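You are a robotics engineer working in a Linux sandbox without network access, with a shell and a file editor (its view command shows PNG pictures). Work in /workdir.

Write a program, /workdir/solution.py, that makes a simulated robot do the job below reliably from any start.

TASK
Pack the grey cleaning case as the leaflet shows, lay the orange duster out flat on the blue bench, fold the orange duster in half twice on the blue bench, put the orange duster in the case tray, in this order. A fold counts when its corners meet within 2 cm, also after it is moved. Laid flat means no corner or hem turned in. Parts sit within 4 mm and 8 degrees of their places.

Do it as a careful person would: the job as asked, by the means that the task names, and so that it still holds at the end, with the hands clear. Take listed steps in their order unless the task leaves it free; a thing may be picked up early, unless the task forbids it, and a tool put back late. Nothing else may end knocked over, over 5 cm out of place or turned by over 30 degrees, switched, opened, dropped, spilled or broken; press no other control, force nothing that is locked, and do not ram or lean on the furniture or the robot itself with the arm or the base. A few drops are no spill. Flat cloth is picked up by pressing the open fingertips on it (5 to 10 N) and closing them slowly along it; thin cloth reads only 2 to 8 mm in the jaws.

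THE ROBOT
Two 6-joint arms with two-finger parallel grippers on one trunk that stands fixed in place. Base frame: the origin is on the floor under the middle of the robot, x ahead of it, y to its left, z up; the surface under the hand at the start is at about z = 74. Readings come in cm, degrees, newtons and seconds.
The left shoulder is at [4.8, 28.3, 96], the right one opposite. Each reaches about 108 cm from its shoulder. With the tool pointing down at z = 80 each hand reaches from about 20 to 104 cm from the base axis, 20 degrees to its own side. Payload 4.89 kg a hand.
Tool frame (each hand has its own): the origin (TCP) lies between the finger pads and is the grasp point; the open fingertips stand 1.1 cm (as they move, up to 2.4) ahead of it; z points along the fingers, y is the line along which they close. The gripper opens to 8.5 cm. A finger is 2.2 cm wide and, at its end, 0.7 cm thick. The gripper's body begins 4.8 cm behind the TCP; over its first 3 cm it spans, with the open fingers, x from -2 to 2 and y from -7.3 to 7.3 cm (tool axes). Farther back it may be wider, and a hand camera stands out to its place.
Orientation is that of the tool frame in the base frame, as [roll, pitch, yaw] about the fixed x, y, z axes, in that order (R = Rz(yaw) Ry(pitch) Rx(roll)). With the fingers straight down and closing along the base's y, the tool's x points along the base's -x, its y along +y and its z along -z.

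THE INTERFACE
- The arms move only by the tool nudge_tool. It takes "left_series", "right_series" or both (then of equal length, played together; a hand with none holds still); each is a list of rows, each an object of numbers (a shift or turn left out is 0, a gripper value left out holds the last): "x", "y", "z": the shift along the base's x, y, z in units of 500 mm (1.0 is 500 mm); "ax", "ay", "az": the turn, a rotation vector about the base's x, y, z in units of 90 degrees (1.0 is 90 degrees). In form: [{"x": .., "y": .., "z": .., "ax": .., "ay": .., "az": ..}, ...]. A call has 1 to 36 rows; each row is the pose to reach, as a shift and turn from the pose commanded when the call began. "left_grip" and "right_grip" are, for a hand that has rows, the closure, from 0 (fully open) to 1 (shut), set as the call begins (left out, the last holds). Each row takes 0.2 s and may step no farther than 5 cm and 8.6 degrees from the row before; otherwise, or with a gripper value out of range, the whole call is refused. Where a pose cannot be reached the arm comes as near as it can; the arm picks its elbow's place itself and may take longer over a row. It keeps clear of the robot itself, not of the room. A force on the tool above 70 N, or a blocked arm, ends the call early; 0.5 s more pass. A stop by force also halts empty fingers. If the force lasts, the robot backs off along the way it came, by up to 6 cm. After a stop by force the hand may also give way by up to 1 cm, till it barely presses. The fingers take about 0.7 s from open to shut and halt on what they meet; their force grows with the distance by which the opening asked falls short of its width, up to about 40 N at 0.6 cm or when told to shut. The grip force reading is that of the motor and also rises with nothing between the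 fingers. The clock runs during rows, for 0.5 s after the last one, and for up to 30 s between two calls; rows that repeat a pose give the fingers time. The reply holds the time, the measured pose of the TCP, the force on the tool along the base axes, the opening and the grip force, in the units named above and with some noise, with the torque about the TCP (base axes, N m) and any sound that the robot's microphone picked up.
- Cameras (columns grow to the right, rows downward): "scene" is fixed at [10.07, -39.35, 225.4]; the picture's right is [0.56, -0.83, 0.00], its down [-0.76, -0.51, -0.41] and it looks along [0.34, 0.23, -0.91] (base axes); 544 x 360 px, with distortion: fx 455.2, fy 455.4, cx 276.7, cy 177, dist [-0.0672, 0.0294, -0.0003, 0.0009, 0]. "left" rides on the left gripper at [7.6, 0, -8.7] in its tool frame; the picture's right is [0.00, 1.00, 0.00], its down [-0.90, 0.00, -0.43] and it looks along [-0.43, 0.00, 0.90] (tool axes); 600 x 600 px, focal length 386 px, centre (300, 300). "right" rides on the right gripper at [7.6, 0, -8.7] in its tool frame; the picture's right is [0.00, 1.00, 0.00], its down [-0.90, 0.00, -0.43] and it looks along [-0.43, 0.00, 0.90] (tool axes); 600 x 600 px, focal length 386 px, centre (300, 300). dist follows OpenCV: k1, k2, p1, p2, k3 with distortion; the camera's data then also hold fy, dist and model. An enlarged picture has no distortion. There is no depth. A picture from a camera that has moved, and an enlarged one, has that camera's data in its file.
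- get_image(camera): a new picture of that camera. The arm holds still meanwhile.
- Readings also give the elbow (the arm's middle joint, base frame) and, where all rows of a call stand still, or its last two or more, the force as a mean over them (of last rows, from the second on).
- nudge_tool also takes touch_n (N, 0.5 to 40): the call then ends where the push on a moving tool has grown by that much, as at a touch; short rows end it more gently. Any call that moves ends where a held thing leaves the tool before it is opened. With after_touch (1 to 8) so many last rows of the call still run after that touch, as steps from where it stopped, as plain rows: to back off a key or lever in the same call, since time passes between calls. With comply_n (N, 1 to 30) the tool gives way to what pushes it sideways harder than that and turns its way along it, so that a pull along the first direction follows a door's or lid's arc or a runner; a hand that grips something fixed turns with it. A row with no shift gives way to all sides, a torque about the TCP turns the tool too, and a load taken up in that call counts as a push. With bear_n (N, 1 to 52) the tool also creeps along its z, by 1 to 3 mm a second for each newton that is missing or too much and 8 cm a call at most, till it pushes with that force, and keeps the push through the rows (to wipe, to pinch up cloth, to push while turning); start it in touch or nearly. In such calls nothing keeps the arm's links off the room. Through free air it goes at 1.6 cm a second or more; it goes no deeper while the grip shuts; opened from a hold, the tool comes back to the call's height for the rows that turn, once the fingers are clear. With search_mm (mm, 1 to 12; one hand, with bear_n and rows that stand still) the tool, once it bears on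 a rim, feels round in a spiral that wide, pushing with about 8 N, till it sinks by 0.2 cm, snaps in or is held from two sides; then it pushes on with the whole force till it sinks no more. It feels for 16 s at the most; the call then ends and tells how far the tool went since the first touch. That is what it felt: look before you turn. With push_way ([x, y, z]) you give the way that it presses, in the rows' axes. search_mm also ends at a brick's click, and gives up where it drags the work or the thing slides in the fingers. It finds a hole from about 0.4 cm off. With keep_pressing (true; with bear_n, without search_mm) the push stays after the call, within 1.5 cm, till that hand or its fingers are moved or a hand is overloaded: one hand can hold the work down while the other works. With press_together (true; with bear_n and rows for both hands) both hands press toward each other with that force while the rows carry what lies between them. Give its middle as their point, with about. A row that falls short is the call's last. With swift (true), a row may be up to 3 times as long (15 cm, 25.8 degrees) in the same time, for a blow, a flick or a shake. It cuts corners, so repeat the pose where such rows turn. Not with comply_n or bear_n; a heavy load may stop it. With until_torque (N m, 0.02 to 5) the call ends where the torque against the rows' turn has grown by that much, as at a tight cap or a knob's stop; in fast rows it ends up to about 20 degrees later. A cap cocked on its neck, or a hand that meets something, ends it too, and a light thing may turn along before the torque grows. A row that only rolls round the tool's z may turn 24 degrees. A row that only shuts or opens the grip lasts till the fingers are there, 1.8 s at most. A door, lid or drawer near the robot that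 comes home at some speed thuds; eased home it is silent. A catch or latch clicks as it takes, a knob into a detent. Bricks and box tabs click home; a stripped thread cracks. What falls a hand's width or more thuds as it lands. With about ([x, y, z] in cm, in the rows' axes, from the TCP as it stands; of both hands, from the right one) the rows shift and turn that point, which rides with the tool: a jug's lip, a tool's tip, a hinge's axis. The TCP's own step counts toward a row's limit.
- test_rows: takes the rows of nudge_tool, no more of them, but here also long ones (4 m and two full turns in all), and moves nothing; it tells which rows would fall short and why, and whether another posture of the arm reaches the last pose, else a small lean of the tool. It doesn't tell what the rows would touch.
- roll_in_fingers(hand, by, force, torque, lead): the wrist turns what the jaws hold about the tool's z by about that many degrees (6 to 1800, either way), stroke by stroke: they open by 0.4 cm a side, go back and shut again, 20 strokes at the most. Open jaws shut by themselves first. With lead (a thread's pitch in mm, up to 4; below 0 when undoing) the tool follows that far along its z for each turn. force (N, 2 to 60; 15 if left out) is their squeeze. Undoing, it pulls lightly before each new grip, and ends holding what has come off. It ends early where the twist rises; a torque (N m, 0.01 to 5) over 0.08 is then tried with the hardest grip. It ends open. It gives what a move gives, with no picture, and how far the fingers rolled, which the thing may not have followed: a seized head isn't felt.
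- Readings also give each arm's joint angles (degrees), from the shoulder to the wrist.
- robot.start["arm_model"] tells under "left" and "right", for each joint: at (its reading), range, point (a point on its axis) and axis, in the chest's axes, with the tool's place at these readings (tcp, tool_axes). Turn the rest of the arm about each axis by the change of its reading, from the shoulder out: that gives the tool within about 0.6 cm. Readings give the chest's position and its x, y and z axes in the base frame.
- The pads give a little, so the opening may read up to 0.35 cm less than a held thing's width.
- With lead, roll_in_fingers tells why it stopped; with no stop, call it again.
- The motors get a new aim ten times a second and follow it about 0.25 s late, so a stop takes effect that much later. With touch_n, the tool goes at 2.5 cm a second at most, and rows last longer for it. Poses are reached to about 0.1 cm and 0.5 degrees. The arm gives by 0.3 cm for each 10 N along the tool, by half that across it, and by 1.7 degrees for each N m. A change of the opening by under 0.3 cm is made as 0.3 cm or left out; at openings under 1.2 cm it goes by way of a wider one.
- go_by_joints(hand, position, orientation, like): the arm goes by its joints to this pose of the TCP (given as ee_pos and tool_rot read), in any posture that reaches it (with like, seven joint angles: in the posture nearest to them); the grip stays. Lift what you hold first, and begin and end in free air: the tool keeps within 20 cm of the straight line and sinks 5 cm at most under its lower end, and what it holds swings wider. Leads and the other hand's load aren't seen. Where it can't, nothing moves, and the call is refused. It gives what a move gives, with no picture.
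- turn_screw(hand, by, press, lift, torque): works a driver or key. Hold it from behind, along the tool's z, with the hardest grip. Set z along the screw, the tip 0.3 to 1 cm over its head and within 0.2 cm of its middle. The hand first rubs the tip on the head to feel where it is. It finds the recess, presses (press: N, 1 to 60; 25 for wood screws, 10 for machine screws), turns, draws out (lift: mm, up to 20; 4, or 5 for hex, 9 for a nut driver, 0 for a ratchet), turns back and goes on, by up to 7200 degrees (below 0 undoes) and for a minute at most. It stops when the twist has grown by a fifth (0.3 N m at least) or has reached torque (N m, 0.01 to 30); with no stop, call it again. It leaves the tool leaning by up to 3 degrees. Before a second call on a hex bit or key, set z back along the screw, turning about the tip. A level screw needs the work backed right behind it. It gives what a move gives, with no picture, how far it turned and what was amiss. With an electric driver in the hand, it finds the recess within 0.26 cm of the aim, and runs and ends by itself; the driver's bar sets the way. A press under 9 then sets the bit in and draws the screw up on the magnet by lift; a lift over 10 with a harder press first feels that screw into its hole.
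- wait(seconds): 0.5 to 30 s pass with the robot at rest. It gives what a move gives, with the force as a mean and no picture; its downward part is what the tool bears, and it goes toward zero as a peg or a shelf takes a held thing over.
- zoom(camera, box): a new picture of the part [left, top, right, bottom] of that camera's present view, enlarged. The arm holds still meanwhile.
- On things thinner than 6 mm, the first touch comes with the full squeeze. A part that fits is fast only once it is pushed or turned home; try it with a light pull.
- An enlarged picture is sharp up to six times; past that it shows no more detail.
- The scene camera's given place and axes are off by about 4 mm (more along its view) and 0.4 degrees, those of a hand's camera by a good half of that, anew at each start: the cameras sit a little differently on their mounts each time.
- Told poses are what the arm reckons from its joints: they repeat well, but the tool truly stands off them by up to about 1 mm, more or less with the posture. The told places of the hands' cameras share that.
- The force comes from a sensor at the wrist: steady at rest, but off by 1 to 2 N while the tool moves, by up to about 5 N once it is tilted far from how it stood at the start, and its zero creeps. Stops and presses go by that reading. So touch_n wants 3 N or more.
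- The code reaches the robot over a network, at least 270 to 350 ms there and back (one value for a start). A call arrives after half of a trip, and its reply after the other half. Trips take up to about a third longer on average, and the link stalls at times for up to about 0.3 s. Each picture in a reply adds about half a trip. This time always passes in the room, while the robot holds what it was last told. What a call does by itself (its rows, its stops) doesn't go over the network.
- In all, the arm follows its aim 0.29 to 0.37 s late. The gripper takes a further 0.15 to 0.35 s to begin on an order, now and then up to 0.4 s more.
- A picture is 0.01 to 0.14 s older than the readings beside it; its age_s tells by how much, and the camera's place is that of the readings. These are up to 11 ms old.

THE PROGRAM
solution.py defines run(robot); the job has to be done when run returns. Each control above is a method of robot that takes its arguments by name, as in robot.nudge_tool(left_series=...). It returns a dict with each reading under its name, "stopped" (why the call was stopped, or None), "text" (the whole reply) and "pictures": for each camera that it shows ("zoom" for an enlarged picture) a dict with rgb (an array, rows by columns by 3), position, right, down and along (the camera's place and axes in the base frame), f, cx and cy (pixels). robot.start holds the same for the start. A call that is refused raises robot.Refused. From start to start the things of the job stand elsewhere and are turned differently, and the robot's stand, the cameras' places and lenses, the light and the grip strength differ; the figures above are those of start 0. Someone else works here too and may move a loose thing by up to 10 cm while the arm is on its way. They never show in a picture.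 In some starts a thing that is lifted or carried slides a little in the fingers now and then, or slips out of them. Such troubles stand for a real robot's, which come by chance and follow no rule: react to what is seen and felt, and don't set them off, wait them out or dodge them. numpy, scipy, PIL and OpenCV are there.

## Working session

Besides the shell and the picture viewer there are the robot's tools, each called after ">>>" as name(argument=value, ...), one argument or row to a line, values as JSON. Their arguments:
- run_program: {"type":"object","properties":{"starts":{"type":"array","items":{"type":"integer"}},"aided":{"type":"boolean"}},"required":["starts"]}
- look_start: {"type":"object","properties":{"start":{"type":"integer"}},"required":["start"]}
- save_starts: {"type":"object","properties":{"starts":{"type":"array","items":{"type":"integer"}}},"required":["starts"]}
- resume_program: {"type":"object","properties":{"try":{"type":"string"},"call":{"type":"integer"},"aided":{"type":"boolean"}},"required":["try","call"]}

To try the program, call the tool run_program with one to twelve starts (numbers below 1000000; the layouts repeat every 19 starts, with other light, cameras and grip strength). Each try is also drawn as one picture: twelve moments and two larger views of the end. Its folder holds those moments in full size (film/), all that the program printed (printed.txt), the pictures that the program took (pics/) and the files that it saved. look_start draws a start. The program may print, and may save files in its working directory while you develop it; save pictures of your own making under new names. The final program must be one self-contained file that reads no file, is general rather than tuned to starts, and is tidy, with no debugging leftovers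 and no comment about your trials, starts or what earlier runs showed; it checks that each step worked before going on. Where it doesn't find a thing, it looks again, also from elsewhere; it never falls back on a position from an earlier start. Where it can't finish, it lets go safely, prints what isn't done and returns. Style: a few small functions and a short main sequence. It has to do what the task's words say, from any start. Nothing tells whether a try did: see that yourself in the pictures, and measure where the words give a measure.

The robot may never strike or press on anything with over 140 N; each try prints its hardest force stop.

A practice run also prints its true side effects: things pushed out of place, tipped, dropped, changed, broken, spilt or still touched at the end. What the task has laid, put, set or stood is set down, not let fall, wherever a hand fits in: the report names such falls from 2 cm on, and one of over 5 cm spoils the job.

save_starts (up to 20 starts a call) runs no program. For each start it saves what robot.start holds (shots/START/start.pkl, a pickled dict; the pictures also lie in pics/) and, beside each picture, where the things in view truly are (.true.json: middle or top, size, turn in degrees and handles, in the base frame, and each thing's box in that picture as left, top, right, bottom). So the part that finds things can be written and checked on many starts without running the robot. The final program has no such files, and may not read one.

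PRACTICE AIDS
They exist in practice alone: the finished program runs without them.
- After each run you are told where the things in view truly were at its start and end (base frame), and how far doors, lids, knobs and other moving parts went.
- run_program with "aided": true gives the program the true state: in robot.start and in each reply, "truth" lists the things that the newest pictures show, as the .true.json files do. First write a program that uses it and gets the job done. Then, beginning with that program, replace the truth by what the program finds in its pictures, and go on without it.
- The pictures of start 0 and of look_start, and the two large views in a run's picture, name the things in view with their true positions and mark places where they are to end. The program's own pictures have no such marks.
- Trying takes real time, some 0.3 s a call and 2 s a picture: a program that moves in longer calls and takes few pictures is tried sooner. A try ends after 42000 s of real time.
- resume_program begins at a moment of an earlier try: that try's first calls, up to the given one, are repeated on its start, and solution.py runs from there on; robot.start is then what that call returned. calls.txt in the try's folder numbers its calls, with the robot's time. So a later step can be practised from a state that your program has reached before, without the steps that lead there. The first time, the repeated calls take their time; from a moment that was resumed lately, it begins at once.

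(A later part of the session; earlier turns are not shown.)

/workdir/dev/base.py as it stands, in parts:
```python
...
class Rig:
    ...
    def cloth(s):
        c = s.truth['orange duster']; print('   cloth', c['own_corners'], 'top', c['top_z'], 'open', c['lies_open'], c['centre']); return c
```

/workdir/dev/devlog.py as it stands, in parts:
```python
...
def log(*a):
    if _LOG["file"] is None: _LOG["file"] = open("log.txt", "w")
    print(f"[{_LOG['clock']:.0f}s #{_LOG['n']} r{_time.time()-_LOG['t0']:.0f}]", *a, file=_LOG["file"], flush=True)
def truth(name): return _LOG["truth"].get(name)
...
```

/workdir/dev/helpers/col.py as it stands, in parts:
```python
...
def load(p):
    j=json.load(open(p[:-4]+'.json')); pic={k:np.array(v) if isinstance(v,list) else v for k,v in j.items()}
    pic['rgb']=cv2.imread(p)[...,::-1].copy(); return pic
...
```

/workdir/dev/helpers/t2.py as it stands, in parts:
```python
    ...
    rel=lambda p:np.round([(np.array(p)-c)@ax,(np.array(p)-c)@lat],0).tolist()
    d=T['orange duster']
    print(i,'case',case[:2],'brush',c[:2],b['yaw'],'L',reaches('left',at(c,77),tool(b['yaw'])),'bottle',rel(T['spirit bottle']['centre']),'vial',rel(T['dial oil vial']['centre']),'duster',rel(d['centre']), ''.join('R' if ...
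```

```bash
cd /workdir/runs; for s in 12 2; do echo "== $s"; awk '/PACKED/{p=1} p' 071_start$s/log.txt | grep -vE "pinched|taut" | cut -c1-260; done
```

```text
== 12
[288s #118 r255] PACKED [ 58.31 -38.86  -0.01] [0.01, 0.147, -0.592, -0.047, -0.188, 0.274]
[292s #120 r258] edge [39.9 10.  74. ]
[296s #122 r261] duster 173 sides [ 3.2 24.5  6.2 22.1] [24.3 23.1] ('open', 0.22, 'z', [0.1, 0.1, 5.9, 0.2], 6.1)
[325s #132 r381] duster 239 sides [21.6 10.4 19.  13. ] [24.7 22. ] ('open', 0.31, 'z', [0.1, 0.1, 0.1, 0.2], 4.6)
[350s #141 r467] duster 283 sides [25.1 10.7 25.9 11.4] [28.  27.6] ('open', 0.35, 'z', [0.1, 0.1, 0.1, 0.1], 4.2)
[387s #153 r608] duster 344 sides [21.9 17.2 26.8  9. ] [27.1 27.3] ('open', 0.43, 'z', [0.3, 0.1, 0.1, 0.6], 3.5)
[387s #153 r608] hem -3.9 [[66.8, 18.9, 74.2], [44.6, 2.8, 74.2]]
[429s #168 r744] duster 368 sides [15.9 33.4 22.6 13.6] [28.7 27.9] ('open', 0.46, 'z', [0.1, 2.2, 0.1, 0.1], 2.6)
[429s #168 r744] hem -7.7 [[69.0, 10.5, 74.2], [49.5, 26.6, 74.2]]
[471s #183 r949] duster 335 sides [37.4  0.7 37.5  0.7] [37.5 37.5] ('open', 0.43, 'z', [0.1, 0.9, 0.1, 0.1], 3.3)
[471s #183 r949] hem -7.3 [[47.7, -6.9, 74.2], [72.0, -4.9, 74.2]]
[516s #200 r1148] duster 376 sides [ 0.9 38.7 10.  33. ] [38.6 33.3] ('open', 0.48, 'z', [0.1, 1.4, 0.1, 0.1], 2.3)
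[516s #200 r1148] hem -7.0 [[73.1, 23.9, 74.2], [47.6, 27.9, 74.2]]
[554s #213 r1309] duster 346 sides [36.1 21.3 22.2  6.7] [28.  33.5] ('open', 0.45, 'z', [0.1, 0.4, 0.1, 0.1], 2.7)
[581s #222 r1407] duster 249 sides [ 1.1 27.7 16.9 31. ] [28.1 31.3] ('open', 0.32, 'z', [1.5, 1.4, 0.1, 0.3], 3.0)
[608s #231 r1505] duster 234 sides [ 1.5 27.  13.1 29. ] [28.2 28.4] ('open', 0.3, 'z', [0.1, 1.5, 0.1, 0.5], 3.0)
[636s #241 r1605] duster 233 sides [27.7 12.5 27.5  2.6] [29.2 27. ] ('open', 0.3, 'z', [0.1, 1.7, 0.1, 0.5], 3.0)
[677s #253 r1783] duster 368 sides [24.3 18.  26.7  9.3] [32.  24.8] ('open', 0.45, 'z', [0.1, 0.2, 0.1, 1.8], 3.9)
[677s #253 r1783] hem -6.3 [[59.3, -7.9, 74.2], [69.9, 17.1, 74.2]]
[710s #266 r1894] duster 407 sides [28.1 15.6 29.3  8.9] [34.3 27.3] ('open', 0.5, 'z', [0.1, 0.1, 0.1, 1.8], 2.2)
[710s #266 r1894] hem -5.6 [[66.4, 27.3, 74.2], [57.3, 0.6, 74.2]]
[752s #281 r2019] duster 586 sides [22.1 29.7 21.2 27.6] [33.8 37.8] ('open', 0.71, 'z', [1.2, 0.7, 0.1, 0.1], 3.2)
[752s #281 r2019] hem -1.9 [[70.2, -5.8, 74.2], [69.5, 21.7, 74.2]]
[792s #296 r2149] duster 785 sides [26.2 26.9 28.  27.5] [39.5 37.2] ('open', 0.91, 'z', [0.1, 0.9, 0.5, 1.7], 1.7)
[792s #296 r2149] SQ False 0.928 [28.1 29.5] [0.7 2.8 0.6 0.9] [[46.9, 25.8], [46.3, -3.7], [74.4, -4.3], [75.0, 25.2]] [[74.6, -4.1, 0.1], [74.8, 24.4, 0.9], [47.1, 25.4, 0.5], [48.9, -1.4, 1.7]]
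[792s #296 r2149] worst [0.7 2.8 0.6 0.9] 1
[833s #311 r2280] duster 673 sides [23.4 29.1 23.  28.6] [36.5 37.6] ('open', 0.81, 'z', [0.3, 0.7, -5.3, -3.9], 0.9)
[853s #319 r2327] duster 843 sides [29.1 26.5 28.5 28.9] [41.3 38.5] ('open', 1.0, 'z', [0.4, 0.7, 0.2, 1.1], 1.1)
[853s #319 r2327] SQ False 0.995 [29.9 29.3] [0.3 2.5 0.3 0.9] [[43.7, 24.2], [43.0, -5.1], [72.9, -5.8], [73.6, 23.5]] [[72.9, -5.9, 0.4], [73.0, 23.2, 0.7], [43.8, 24.3, 0.2], [45.8, -2.7, 1.1]]
[853s #319 r2327] worst [0.3 2.5 0.3 0.9] 1
[894s #334 r2446] duster 675 sides [23.3 29.2 23.1 28.6] [36.5 37.5] ('open', 0.81, 'z', [0.3, 0.6, -5.5, -4.4], 0.8)
[917s #344 r2502] duster 844 sides [26.6 28.9 28.6 28.9] [41.2 38.6] ('open', 1.0, 'z', [0.4, 0.6, 0.3, 1.5], 1.5)
[917s #344 r2502] SQ False 0.997 [29.9 29.4] [0.4 2.5 0.3 1. ] [[43.5, 24.4], [43.1, -5.0], [73.0, -5.5], [73.4, 23.9]] [[73.0, -5.6, 0.4], [72.9, 23.5, 0.6], [43.7, 24.4, 0.3], [45.7, -2.8, 1.5]]
[917s #344 r2502] worst [0.4 2.5 0.3 1. ] 1
[958s #359 r2614] duster 673 sides [23.1 29.1 23.2 28.5] [36.6 37.3] ('open', 0.81, 'z', [0.3, 0.5, -5.8, -4.0], 0.8)
[979s #368 r2658] duster 847 sides [29.1 26.5 28.7 28.9] [41.3 38.7] ('open', 0.99, 'z', [0.4, 0.5, 0.5, 1.2], 1.2)
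[979s #368 r2658] SQ False 1.0 [29.9 29.4] [0.4 2.5 0.2 0.9] [[43.6, 24.0], [43.5, -5.4], [73.4, -5.5], [73.5, 23.9]] [[73.4, -5.6, 0.4], [72.9, 23.6, 0.5], [43.7, 24.0, 0.5], [46.2, -3.0, 1.2]]
[979s #368 r2658] worst [0.4 2.5 0.2 0.9] 1
[1016s #381 r2747] duster 675 sides [23.1 29.2 23.2 28.6] [36.6 37.4] ('open', 0.81, 'z', [0.4, 0.5, -5.8, -4.0], 0.8)
[1038s #390 r2788] duster 846 sides [26.4 29.1 28.6 28.8] [41.2 38.5] ('open', 0.99, 'z', [0.4, 0.6, 0.5, 1.2], 1.2)
[1038s #390 r2788] SQ False 0.999 [29.8 29.5] [0.5 2.5 0.2 1. ] [[43.7, 24.3], [43.4, -5.2], [73.2, -5.4], [73.5, 24.0]] [[73.2, -5.6, 0.4], [73.0, 23.6, 0.6], [43.8, 24.2, 0.5], [46.0, -2.7, 1.2]]
[1038s #390 r2788] worst [0.5 2.5 0.2 1. ] 1
[1078s #405 r2925] duster 671 sides [22.9 29.1 23.  28.8] [36.6 37.3] ('open', 0.82, 'z', [0.4, 0.6, -5.9, -4.1], 0.8)
== 2
[352s #150 r302] PACKED [ 53.37 -29.01  -0.03] [-0.081, -0.042, 0.118, 0.098, 0.148, 0.245]
[356s #152 r305] edge [34.9       17.9850727 74.       ]
[360s #154 r308] duster 137 sides [21.7  4.3 24.   2.3] [23.  23.1] ('open', 0.2, 'z', [0.1, 0.1, 5.4, 0.1], 7.0)
[387s #164 r375] duster 410 sides [34.1  4.5 28.  15.7] [36.8 27.1] ('open', 0.49, 'z', [0.1, 0.1, 0.1, 0.3], 3.3)
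[387s #164 r375] hem -5.3 [[51.9, 0.5, 74.2], [60.8, 26.6, 74.2]]
[427s #179 r535] duster 432 sides [20.5 18.7 28.1 15.8] [32.3 26.5] ('open', 0.52, 'z', [0.1, 1.6, 0.1, 0.2], 3.0)
[427s #179 r535] hem -4.9 [[51.2, 31.8, 74.2], [51.0, 10.2, 74.2]]
[468s #194 r719] duster 623 sides [24.5 19.  26.8 26.3] [36.9 30.7] ('open', 0.75, 'z', [0.4, 0.1, 1.4, 0.1], 2.6)
[468s #194 r719] hem -1.8 [[62.7, 1.1, 74.2], [67.3, 27.6, 74.2]]
[508s #209 r887] duster 695 sides [27.8 24.8 27.6 27.5] [38.9 37.3] ('open', 0.83, 'z', [0.1, 0.1, 0.4, 0.2], 2.4)
[508s #209 r887] hem -0.6 [[41.8, 31.7, 74.2], [44.2, 4.0, 74.2]]
[548s #224 r1009] duster 581 sides [25.5 22.3 27.7 21.9] [35.1 34. ] ('open', 0.72, 'z', [-6.6, 0.1, 1.0, -6.9], 1.5)
[567s #232 r1064] duster 769 sides [25.8 28.4 27.7 28.9] [39.6 38.7] ('open', 0.91, 'z', [0.1, 0.1, 0.6, 0.1], 1.4)
[567s #232 r1064] SQ False 0.908 [29.5 27.9] [0.4 1.7 0.7 0.5] [[39.9, 32.3], [39.0, 4.4], [68.5, 3.5], [69.3, 31.4]] [[39.3, 8.8, 0.1], [67.1, 4.6, 0.1], [68.9, 31.6, 0.6], [39.6, 32.4, 0.1]]
[567s #232 r1064] worst [0.4 1.7 0.7 0.5] 1
[608s #247 r1241] duster 618 sides [26.  22.8 27.6 22.5] [35.6 34.6] ('open', 0.76, 'z', [-5.8, 0.1, 0.2, -6.0], 1.5)
[627s #255 r1293] duster 772 sides [28.7 25.9 28.5 27.4] [38.6 39.6] ('open', 0.92, 'z', [0.1, 0.1, 0.1, 0.2], 1.4)
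[627s #255 r1293] SQ False 0.911 [27.9 29.4] [0.6 0.4 1.6 0.6] [[68.5, 31.5], [39.0, 31.5], [39.0, 3.6], [68.5, 3.6]] [[39.1, 8.0, 0.1], [67.1, 4.7, 0.1], [68.2, 31.7, 0.1], [38.8, 31.5, 0.2]]
[627s #255 r1293] worst [0.6 0.4 1.6 0.6] 2
[667s #270 r1437] duster 617 sides [26.  22.8 27.4 22.9] [35.4 34.9] ('open', 0.76, 'z', [-5.7, 0.2, 0.3, -5.8], 1.5)
[686s #278 r1482] duster 767 sides [25.8 28.3 27.4 28.6] [39.4 38.5] ('open', 0.92, 'z', [0.1, 0.1, 0.1, 0.1], 1.4)
[686s #278 r1482] SQ False 0.906 [29.3 27.9] [0.6 1.5 0.7 0.6] [[39.3, 31.6], [39.3, 3.6], [68.5, 3.6], [68.6, 31.5]] [[39.4, 8.0, 0.1], [67.2, 4.7, 0.1], [68.3, 31.8, 0.1], [39.0, 31.4, 0.1]]
[686s #278 r1482] worst [0.6 1.5 0.7 0.6] 1
[726s #293 r1614] duster 617 sides [26.1 22.6 27.4 22.9] [35.5 34.7] ('open', 0.76, 'z', [-5.6, 0.1, 0.1, -5.9], 1.5)
[745s #301 r1661] duster 768 sides [25.7 28.3 27.5 28.7] [39.4 38.6] ('open', 0.92, 'z', [0.1, 0.1, 0.1, 0.2], 1.4)
[745s #301 r1661] SQ False 0.907 [29.4 27.9] [0.5 1.7 0.8 0.6] [[39.3, 31.6], [39.2, 3.7], [68.6, 3.6], [68.8, 31.5]] [[39.4, 8.1, 0.1], [67.1, 4.8, 0.1], [68.5, 31.8, 0.1], [39.1, 31.5, 0.2]]
[745s #301 r1661] worst [0.5 1.7 0.8 0.6] 1
[785s #316 r1801] duster 617 sides [26.  22.6 27.5 22.9] [35.5 34.7] ('open', 0.76, 'z', [-5.6, 0.1, 0.1, -6.0], 1.5)
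[806s #325 r1845] duster 770 sides [28.6 25.8 28.1 27.6] [38.5 39.4] ('open', 0.92, 'z', [0.1, 0.1, 0.1, 0.1], 1.4)
[806s #325 r1845] SQ False 0.909 [27.9 29.4] [0.6 0.5 1.7 0.8] [[68.4, 31.6], [39.0, 31.3], [39.3, 3.4], [68.7, 3.7]] [[39.4, 8.0, 0.1], [67.1, 4.8, 0.1], [68.2, 31.9, 0.1], [38.8, 31.4, 0.1]]
[806s #325 r1845] worst [0.6 0.5 1.7 0.8] 2
[846s #340 r1976] duster 619 sides [26.1 22.8 27.4 22.9] [35.6 34.7] ('open', 0.76, 'z', [-5.6, 0.1, 0.1, -5.8], 1.5)
[865s #348 r2023] duster 769 sides [28.7 25.7 28.3 27.4] [38.5 39.4] ('open', 0.92, 'z', [0.1, 0.1, 0.1, 0.2], 1.4)
[865s #348 r2023] SQ False 0.908 [28.  29.3] [0.5 0.5 1.8 0.8] [[68.4, 31.7], [39.0, 31.5], [39.2, 3.5], [68.5, 3.6]] [[39.3, 8.1, 0.1], [67.0, 4.9, 0.1], [68.3, 31.9, 0.1], [38.9, 31.5, 0.2]]
[865s #348 r2023] worst [0.5 0.5 1.8 0.8] 2
[896s #361 r2117] duster 620 sides [25.9 22.9 27.5 22.9] [35.7 34.6] ('open', 0.77, 'z', [-5.6, 0.1, 0.1, -5.7], 1.5)
[915s #369 r2161] duster 770 sides [25.8 28.4 27.3 28.7] [39.3 38.6] ('open', 0.93, 'z', [0.1, 0.1, 0.1, 0.2], 1.4)
[915s #369 r2161] SQ False 0.909 [29.5 27.9] [0.5 1.7 0.8 0.5] [[39.1, 31.5], [39.1, 3.7], [68.5, 3.7], [68.5, 31.5]] [[39.1, 8.2, 0.1], [66.9, 4.8, 0.1], [68.3, 31.7, 0.1], [39.0, 31.6, 0.2]]
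[915s #369 r2161] worst [0.5 1.7 0.8 0.5] 1
[956s #384 r2305] duster 620 sides [26.  22.8 27.7 22.9] [35.7 34.7] ('open', 0.77, 'z', [-5.6, 0.1, 0.1, -5.8], 1.5)
[976s #393 r2355] duster 769 sides [25.7 28.3 27.6 28.6] [39.4 38.6] ('open', 0.93, 'z', [0.1, 0.1, 0.1, 0.2], 1.4)
[976s #393 r2355] SQ False 0.908 [29.4 27.9] [0.6 1.5 0.6 0.5] [[39.3, 31.9], [39.0, 3.9], [68.4, 3.7], [68.6, 31.6]] [[39.3, 8.3, 0.1], [67.0, 4.8, 0.1], [68.4, 31.9, 0.1], [39.1, 31.7, 0.2]]
[976s #393 r2355] worst [0.6 1.5 0.6 0.5] 1
[1018s #408 r2498] duster 619 sides [22.9 26.1 22.8 27.4] [34.7 35.7] ('open', 0.77, 'z', [-5.6, 0.1, 0.1, -5.8], 1.5)
[1038s #417 r2549] duster 768 sides [28.7 25.9 28.1 27.6] [38.7 39.3] ('open', 0.92, 'z', [0.1, 0.1, 0.1, 0.2], 1.4)
[1038s #417 r2549] SQ False 0.907 [28.  29.5] [0.5 0.5 1.7 0.8] [[68.4, 31.5], [38.9, 31.4], [39.0, 3.5], [68.5, 3.6]] [[39.2, 8.1, 0.1], [66.9, 4.8, 0.1], [68.3, 31.8, 0.1], [38.9, 31.5, 0.2]]
[1038s #417 r2549] worst [0.5 0.5 1.7 0.8] 2
[1078s #432 r2660] duster 619 sides [26.1 23.  27.5 22.7] [35.6 34.8] ('open', 0.77, 'z', [-5.6, 0.1, 0.1, -5.8], 1.5)
```

```bash
cd /workdir; cat /tmp/seq.py; cat /tmp/fl.sh /tmp/pics.sh /tmp/rd.py; python3 /tmp/seq.py 071
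```

```text
import sys,re,glob
for run in sorted(glob.glob(f'/workdir/runs/{sys.argv[1]}_*')):
    out=[]
    for l in open(run+'/log.txt'):
        n=re.search(r'#(\d+)',l)[1]; b=l.split('] ',1)[1]
        if b.startswith('duster'):
            m=re.search(r"'open', ([\d.]+)",b); out.append(m[1] if m else b.split()[1])
        elif b.startswith('hem') and len(b)>14: out.append('h')
        elif b.startswith('worst'): out.append('W'+'/'.join(x for x in re.findall(r'\d+\.\d?',b) if float(x)>1.1))
        elif b.startswith('REC'): p=b.split(); out.append(f'<{p[2]} {p[3] if p[2]!="flat" else ""}#{n}>')
        elif b.startswith('FAILED') and out: out.append('F('+b[12:24]+')#'+n)
        elif b.startswith('STOP') and out: out.append('S#'+n)
        elif b.startswith('pinched'):
            g=re.findall(r"\], ([\d.]+),",b)
            if any(float(x)<0.135 for x in g): out.append('x')
    print(run[-2:],' '.join(out))
#!/bin/bash
sed -n '/\] duster /,$p' /workdir/runs/$1/log.txt | sed -E 's/ r[0-9]+\]/]/; s/^\[[0-9]+s (#[0-9]+)\]/\1/; s/np.float64//g' | tr -d "'," | cut -c1-${2:-230}
#!/bin/bash
# pics.sh run cols size [first] : montage of the try's pictures
cd /workdir; python3 dev/mont.py a $2 $3 $(ls runs/$1/pics/*.png | sed -n "${4:-1},${5:-\$}p")
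import sys,re
def load(run):
    d={};n=None
    for l in open(f'/workdir/runs/{run}/texts.txt'):
        m=re.match(r'#(\d+) (.*)',l)
        if m: n=int(m[1]); d[n]={}; l=m[2]
        if ': ' in l:
            k,v=l.strip().split(': ',1); d[n][k]=v
        if l.startswith('stopped'): d[n]['stop']=l.strip()[:70]
    return d
def show(run,a,b):
    d=load(run)
    for n in range(a,b+1):
        r=d.get(n,{})
        if 'clock' in r: print(n,r['clock'],*[f"{h[0].upper()} {r[h+'_ee_pos']} y{r[h+'_tool_rot'].split(',')[-1][:-1]} F{r[h+'_force']} g{r[h+'_finger_gap']}/{r[h+'_gripper_force']}".replace(', ',' ') for h in('left','right')],r.get('stop',''))
if __name__=='__main__': show(sys.argv[1],int(sys.argv[2]),int(sys.argv[3]))
t0 
t1 0.24 0.26 0.31 0.53 h 0.85 h 0.74 0.84 h 0.86 h 0.72 0.85 h 0.8 h 0.71 0.86 h 0.8 h 0.69 0.84 h 0.81 h 0.71 0.86 h 0.82 h 0.71 x 0.42 h x 0.35 0.36
11 0.22 0.26 0.64 h 0.63 h 0.8 h F(hands do not)#194 0.8 h 0.57 0.42 h x x x F(fingers did )#242 0.44 h 0.46 h 0.8 h 0.79 x 0.6 h 0.68 h 0.86 h 0.77 0.98 0.99 <flat #371> 0.53 <one 1.0#387> 0.51 <turned 1.0#397> 0.26 <two 1.8#414> 0.26 <pressed 1.9#422> 0.27 <slid 2.5#429> 0.26 <tray 2.2#445> 0.26 0.45 h 0.49 h 0.59 h 0.85 h 0.84 h 0.73 0.84 h 0.85 h 0.74 0.85 h 0.6 0.73 x 0.46 h 0.33 0.3 0.52 h 0.57 h x 0.69 h 0.64 h 0.76 0.33 0.33 F(duster slipp)#739 0.31
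12 0.22 0.31 0.35 0.43 h 0.46 h 0.43 h x 0.48 h 0.45 0.32 0.3 0.3 0.45 h 0.5 h 0.71 h 0.91 W2.8 0.81 1.0 W2.5 0.81 1.0 W2.5 0.81 0.99 W2.5 0.81 0.99 W2.5 0.82
17 0.25 0.34 0.45 h 0.52 h F(hands do not)#167 0.52 h S#179 F(hands do not)#179 0.52 h F(hands do not)#189 0.52 0.45 h 0.36 0.36 0.35 0.39 h 0.36 0.41 h 0.59 h 0.84 h 0.86 h 0.73 0.83 h 0.95 W2.3 0.81 0.87 h 0.92 W4.4 0.76
18 0.22 0.33 0.72 h 0.8 1.0 1.0 <flat #194> 0.52 <one 0.8#210> 0.52 <turned 0.8#220> 0.27 <two 1.3#239> 0.24 <pressed 1.3#248> 0.27 <slid 1.4#256> 0.26 <tray 1.3#272> 0.26 0.42 h 0.35 0.54 h 0.65 h 0.89 h 0.87 h 0.74 0.84 h 0.9 W1.2/1.3 0.78 0.87 h 0.88 h 0.76 0.85 h 0.87 h 0.76 0.86 h 0.88 h 0.75 0.84 h 0.87 h 0.77 0.86 h
t2 0.2 0.49 h 0.52 h 0.75 h 0.83 h 0.72 0.91 W1.7 0.76 0.92 W1.6 0.76 0.92 W1.5 0.76 0.92 W1.7 0.76 0.92 W1.7 0.76 0.92 W1.8 0.77 0.93 W1.7 0.77 0.93 W1.5 0.77 0.92 W1.7 0.77
t3 0.23 0.38 h x x 0.48 h 0.46 h 0.46 h 0.46 0.46 h 0.75 h 0.77 h 0.68 0.91 W4.7/1.7 0.72 0.96 W2.2 0.75 0.89 h 0.87 h 0.74 0.56 h 0.49 h 0.34 0.44 h 0.54 h 0.56 h 0.44 h
t5 0.2 0.6 h 0.78 h 0.81 0.99 0.99 <flat #205> 0.51 <one 1.2#219> S#224 S#226 0.51 <turned 1.1#230> 0.27 <two 1.1#249> 0.27 <pressed 1.1#256> 0.27 <slid 1.0#264> 0.27 <tray 1.0#280> 0.27 0.46 h 0.87 h 0.87 h 0.77 0.85 h 0.87 h 0.76 0.84 h 0.87 h 0.77 0.84 h 0.87 h 0.76 0.85 h 0.88 h 0.76 0.84 h 0.87 h 0.76 0.84 h 0.88 h 0.76 0.84 h
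t6 0.23 0.33 0.62 h 0.64 h 0.55 h 0.49 h 0.66 0.45 h 0.57 h 0.55 h 0.82 h 0.81 0.98 0.98 <flat #316> 0.5 <one 0.9#332> 0.51 <turned 1.5#342> 0.26 <two 1.8#359> 0.27 <pressed 1.6#366> 0.26 <slid 1.7#374> 0.26 <tray 1.5#390> 0.26 0.49 h 0.38 0.37 0.41 h 0.35 0.43 h 0.68 h 0.84 h 0.84 h F(duster slipp)#515 0.41 0.52 0.49 h 0.84 h 0.88 h 0.76 0.93 h 0.79 0.54 h 0.67 h 0.57 h 0.47 h 0.46 0.42 h x x x F(fingers did )#699
t8 0.23 0.41 h 0.45 h 0.82 h 0.78 1.0 1.0 <flat #224> 0.52 <one 1.8#240> 0.52 <turned 1.8#249> 0.27 <two 3.3#268> 0.26 <pressed 3.2#276> 0.26 <slid 3.2#284> 0.26 <tray 3.2#300> 0.26 0.4 h 0.72 h 0.84 h 0.79 0.89 h 0.73 x 0.6 h 0.55 h 0.86 h 0.86 h 0.75 0.84 h 0.84 h 0.71 0.98 W2.1 0.77 0.81 0.45 h 0.35 0.55 h 0.86 h 0.86 h 0.75
t9 0.26 0.42 h x 0.43 h 0.69 h 0.65 h 0.79 0.42 h 0.39 h x 0.35 0.47 h x 0.38 h x 0.37 0.38 0.36 0.32 0.28 0.41 h x x x F(fingers did )#367 0.41 h 0.53 h 0.49 h x 0.49 h 0.47 h 0.48 h 0.77 h
```

```bash
cd /workdir; ls runs/071_start5/pics | tail -5; ls runs/071_start5/pics | wc -l; f=""; for s in 5 18 1 2 12; do f="$f $(ls runs/071_start$s/pics/*.png | tail -4 | head -3 | tr '\n' ' ')"; done; python3 dev/mont.py a 3 420 $f; cat dev/mont.py
```

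```text
611_left.png
626_left.json
626_left.png
636_left.json
636_left.png
176
import sys,glob,cv2,numpy as np,os
def mont(files,out,cols=3,size=500):
    ims=[]
    for f in files:
        im=cv2.imread(f); s=size/max(im.shape[:2]); im=cv2.resize(im,None,fx=s,fy=s,interpolation=cv2.INTER_AREA)
        cv2.putText(im,os.path.basename(f)[:-4],(4,16),0,0.55,(0,255,255),2); ims.append(im)
    H=max(i.shape[0] for i in ims)
    ims=[cv2.copyMakeBorder(i,0,H-i.shape[0],0,size-i.shape[1],0) for i in ims]
    while len(ims)%cols: ims.append(np.zeros_like(ims[0]))
    cv2.imwrite(out,np.vstack([np.hstack(ims[i:i+cols]) for i in range(0,len(ims),cols)]))
if __name__=='__main__':
    mont(sys.argv[4:],'/workdir/view/'+sys.argv[1]+'.png',int(sys.argv[2]),int(sys.argv[3]))
```

View /workdir/view/a.png

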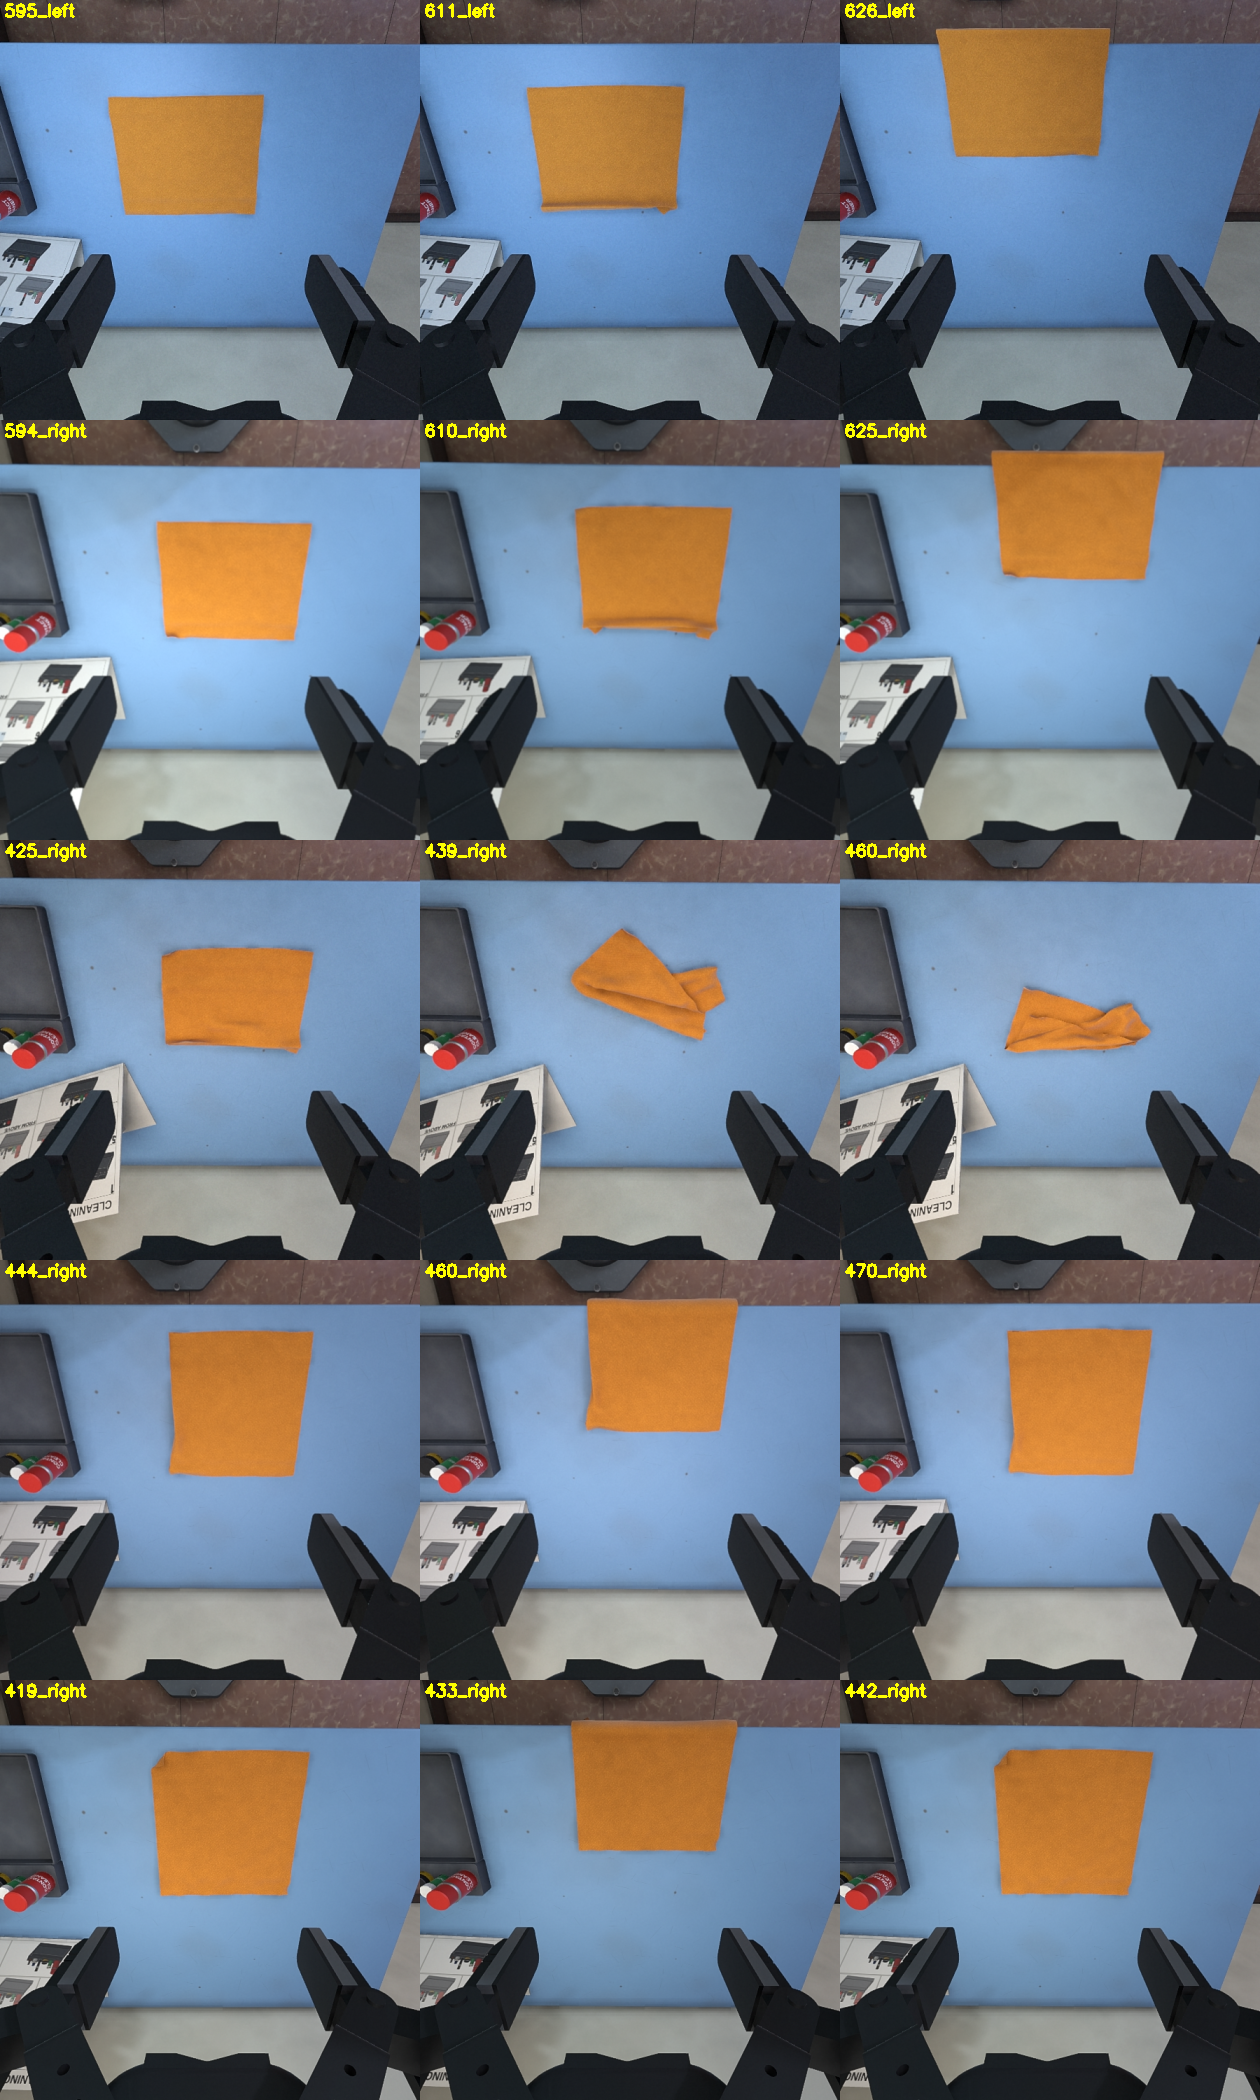

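```bash
cd /workdir; grep -l swift dev/*.txt dev/*.py; cat > /tmp/cp.py <<'E'
import sys,re,glob,json,cv2,numpy as np
# cp.py RUN first last : top views of the duster at each look, rectified (robot at bottom), with true corners
def views(run):
    out=[]
    calls=[(int(re.search(r'#(\d+)',l)[1]),l) for l in open(f'/workdir/runs/{run}/log.txt')]
    tr={}
    try:
        for l in open(f'/workdir/runs/{run}/truth.jsonl'):
            n,t=json.loads(l); tr[n]=t
    except FileNotFoundError: pass
    pics=sorted(glob.glob(f'/workdir/runs/{run}/pics/*.png'),key=lambda f:int(f.split('/')[-1].split('_')[0]))
    return calls,tr,pics
if __name__=='__main__':
    run=sys.argv[1]; calls,tr,pics=views(run)
    print(len(pics),sorted(tr)[-5:],[p.split('/')[-1] for p in pics[-5:]])
    print(open(pics[-1][:-4]+'.json').read()[:900])
E
python3 /tmp/cp.py 071_start9; tail -3 runs/071_start9/calls.txt | cut -c1-300; ls runs/071_start9
```

```text
69 [471, 472, 473, 474, 475] ['456_right.png', '471_right.png', '488_right.png', '503_right.png', '520_right.png']
{"position": [35.67, 5.38, 129.7], "right": [0.0011, 1.0, 0.0023], "down": [0.9019, -0.002, 0.4319], "along": [0.4319, 0.0015, -0.9019], "f": 386.3, "cx": 300.0, "cy": 300.0, "age_s": 0.024}
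473 1252.2 s nudge_tool
474 1254.2 s nudge_tool
475 1256.2 s nudge_tool
calls.txt
film
film.png
log.txt
pics
printed.txt
solution.py
texts.txt
truth.jsonl
```

```bash
cd /workdir; cat > /tmp/cp.py <<'E'
import sys,re,glob,json,cv2,numpy as np
# cp.py out cols size RUN:first:last ... : top views of the duster at each look, rectified (robot at bottom), with true corners
def views(run):
    d=f'/workdir/runs/{run}'
    looks=[int(l.split()[0]) for l in open(d+'/calls.txt') if re.search(r'get_image|zoom',l)]
    tr={}
    try:
        for l in open(d+'/truth.jsonl'):
            n,t=json.loads(l); tr[n]=t
    except FileNotFoundError: pass
    pics=sorted(glob.glob(d+'/pics/*.png'),key=lambda f:int(f.split('/')[-1].split('_')[0]))
    pics=pics[len(pics)-len(looks):]
    return [(n,p,tr.get(n)) for n,p in zip(looks,pics)]
def rect(p,t,size,span=48):
    j=json.load(open(p[:-4]+'.json')); im=cv2.imread(p)
    du=[x for x in t or [] if x['name']=='orange duster']
    A=np.array([j['right'],j['down'],j['along']]); pos=np.array(j['position'])
    if du: c=np.array(du[0]['own_corners']); m=np.array(du[0]['middle'])[:2]
    else:
        c=[]; b,g,r=im.astype(float).transpose(2,0,1); v,u=np.nonzero((r>1.9*b+20)&(g>1.2*b)&(r>1.2*g))
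        if not len(u): return None
        ray=np.array([(np.median(u)-j['cx'])/j['f'],(np.median(v)-j['cy'])/j['f'],1])@A; m=(pos+ray*(74-pos[2])/ray[2])[:2]
    s=span/size; v,u=np.indices((size,size)); P=np.dstack([m[0]+(size/2-v)*s,m[1]+(size/2-u)*s,0*u+74.2])
    L=(P-pos)@A.T
    out=cv2.remap(im,(j['cx']-.5+j['f']*L[...,0]/L[...,2]).astype('f'),(j['cy']-.5+j['f']*L[...,1]/L[...,2]).astype('f'),cv2.INTER_LINEAR)
    for k,q in enumerate(c):
        px=(int(size/2-(q[1]-m[1])/s),int(size/2-(q[0]-m[0])/s))
        cv2.circle(out,px,3,[(0,0,255),(0,160,0),(255,0,0),(0,0,0)][k],-1)
    return out,(du[0]['lies_open'] if du else '')
if __name__=='__main__':
    cols,size=int(sys.argv[2]),int(sys.argv[3]); ims=[]
    for a in sys.argv[4:]:
        run,first,last=a.split(':')
        for n,p,t in views(run):
            if int(first)<=n<=int(last) and 'zoom' not in p:
                r=rect(p,t,size)
                if r is None: continue
                cv2.putText(r[0],f'{run.split("start")[1]}#{n} {r[1]}',(2,12),0,0.42,(255,255,255),1); ims.append(r[0])
    while len(ims)%cols: ims.append(np.zeros_like(ims[0]))
    cv2.imwrite('/workdir/view/'+sys.argv[1]+'.png',np.vstack([np.hstack(ims[i:i+cols]) for i in range(0,len(ims),cols)]))
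E
cp /tmp/cp.py dev/helpers/; python3 /tmp/cp.py a 8 190 071_start9:141:480 071_start12:121:300 071_start17:131:330
```

```text
Traceback (most recent call last):
  File "/tmp/cp.py", line 36, in <module>
    r=rect(p,t,size)
  File "/tmp/cp.py", line 18, in rect
    if du: c=np.array(du[0]['own_corners']); m=np.array(du[0]['middle'])[:2]
                                                        ~~~~~^^^^^^^^^^
KeyError: 'middle'
```

View /workdir/view/a.png

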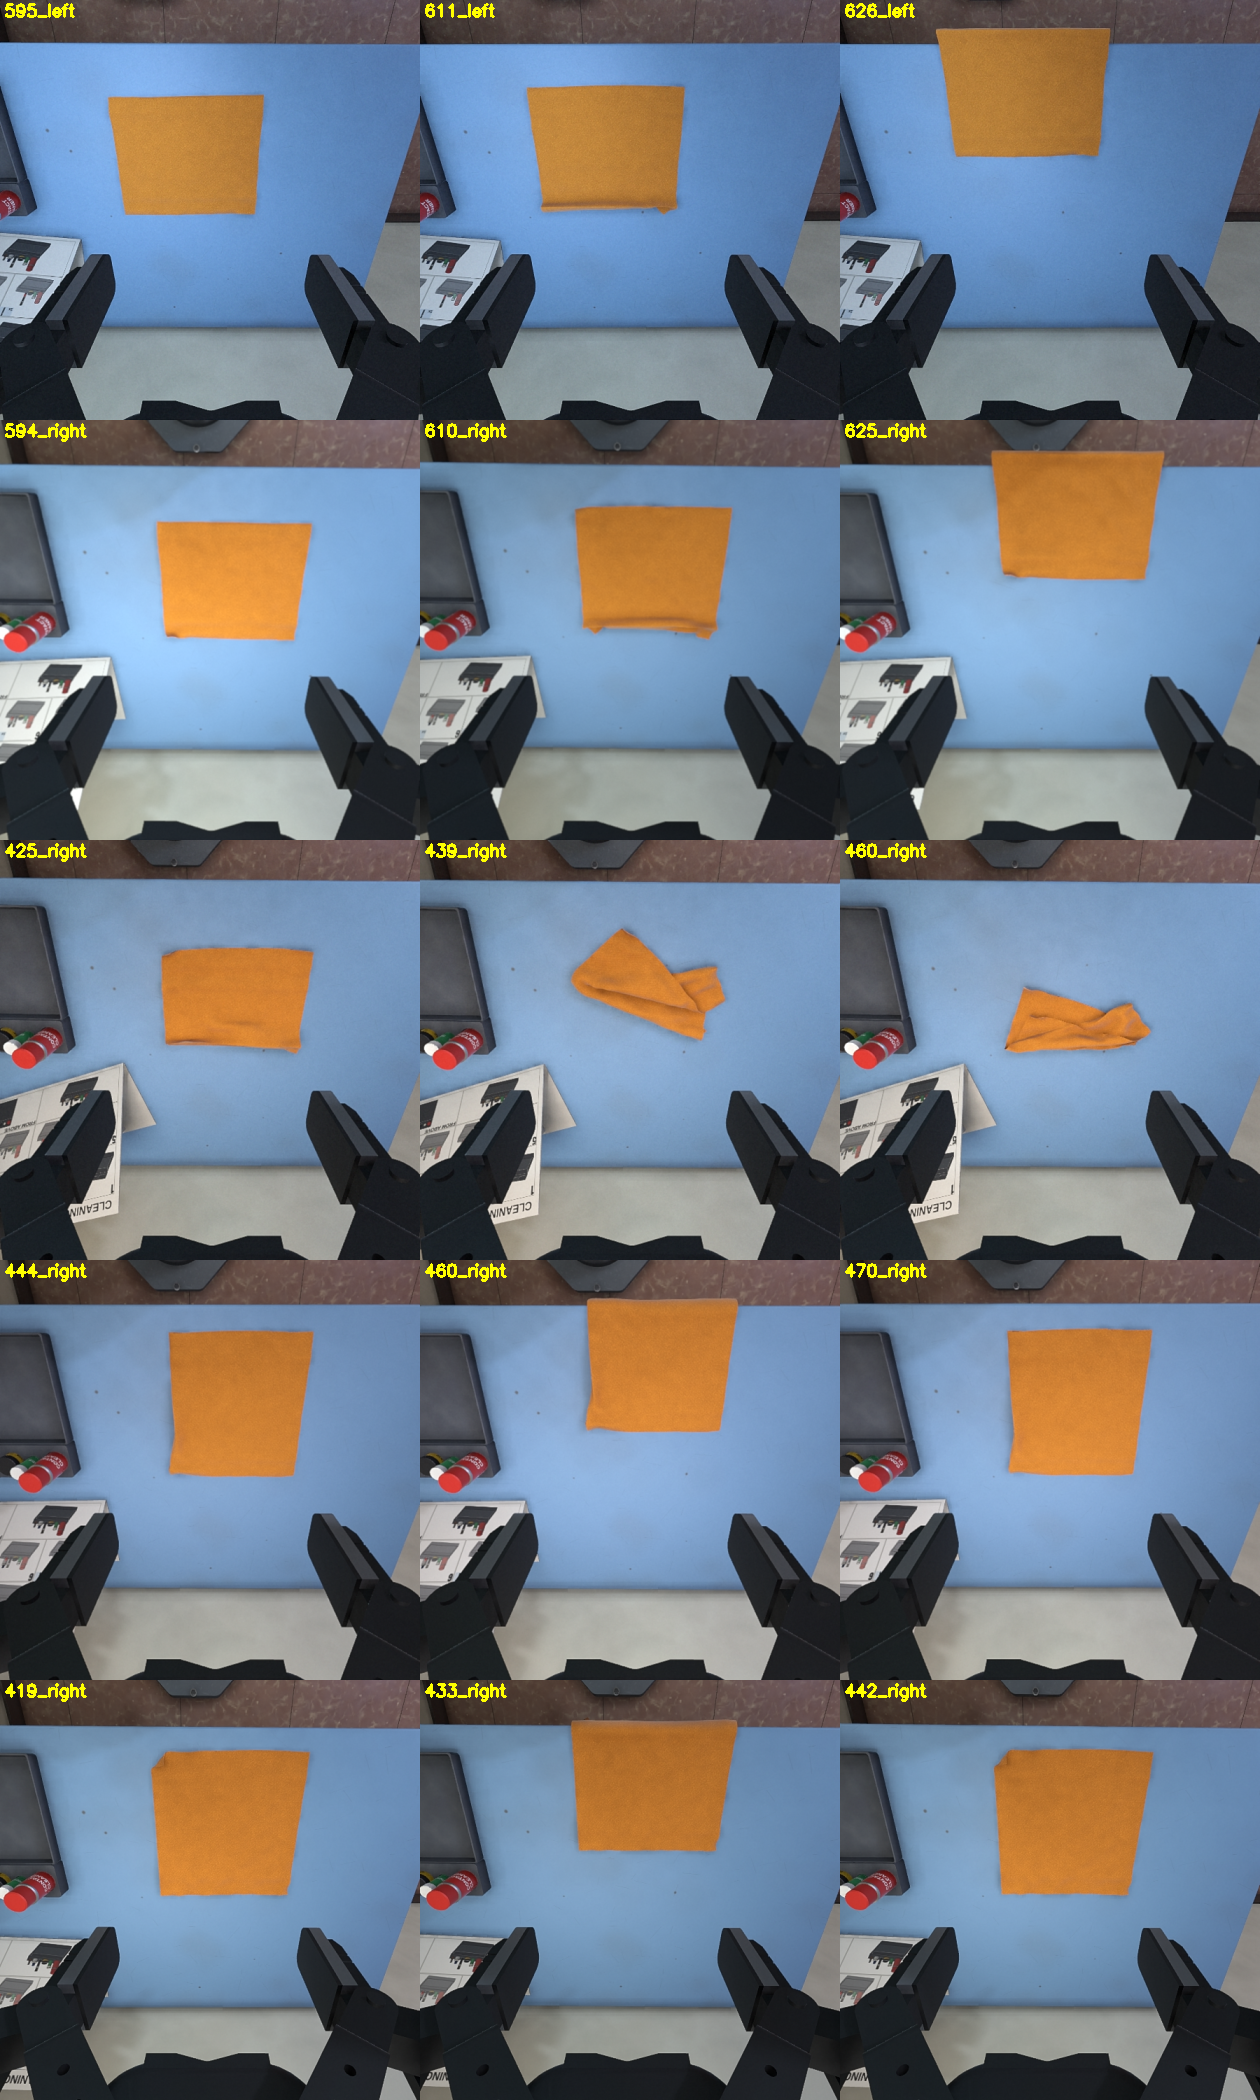

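```bash
cd /workdir; tail -1 runs/071_start9/truth.jsonl | python3 -c "
import sys,json
n,t=json.loads(sys.stdin.read()); print([x for x in t if x['name']=='orange duster'])"
sed -i "s/m=np.array(du\[0\]\['middle'\])\[:2\]/m=np.array(du[0].get('center') or du[0].get('centre') or du[0].get('position') or c.mean(axis=0))[:2]/" /tmp/cp.py; cp /tmp/cp.py dev/helpers/; python3 /tmp/cp.py a 8 190 071_start9:141:480 071_start12:121:300 071_start17:131:330 && echo ok
```

```text
[{'name': 'orange duster', 'centre': [53.4, 11.2, 74.5], 'corners': [[40.0, -1.7, 75.1], [61.8, -3.9, 74.3], [61.1, 24.9, 76.3], [43.5, 25.1, 74.8]], 'top_z': 76.5, 'own_corners': [[53.6, 23.7, 74.1], [44.7, 25.4, 75.5], [40.0, -1.7, 75.1], [59.0, -3.2, 75.2]], 'lies_open': 0.68}]
ok
```

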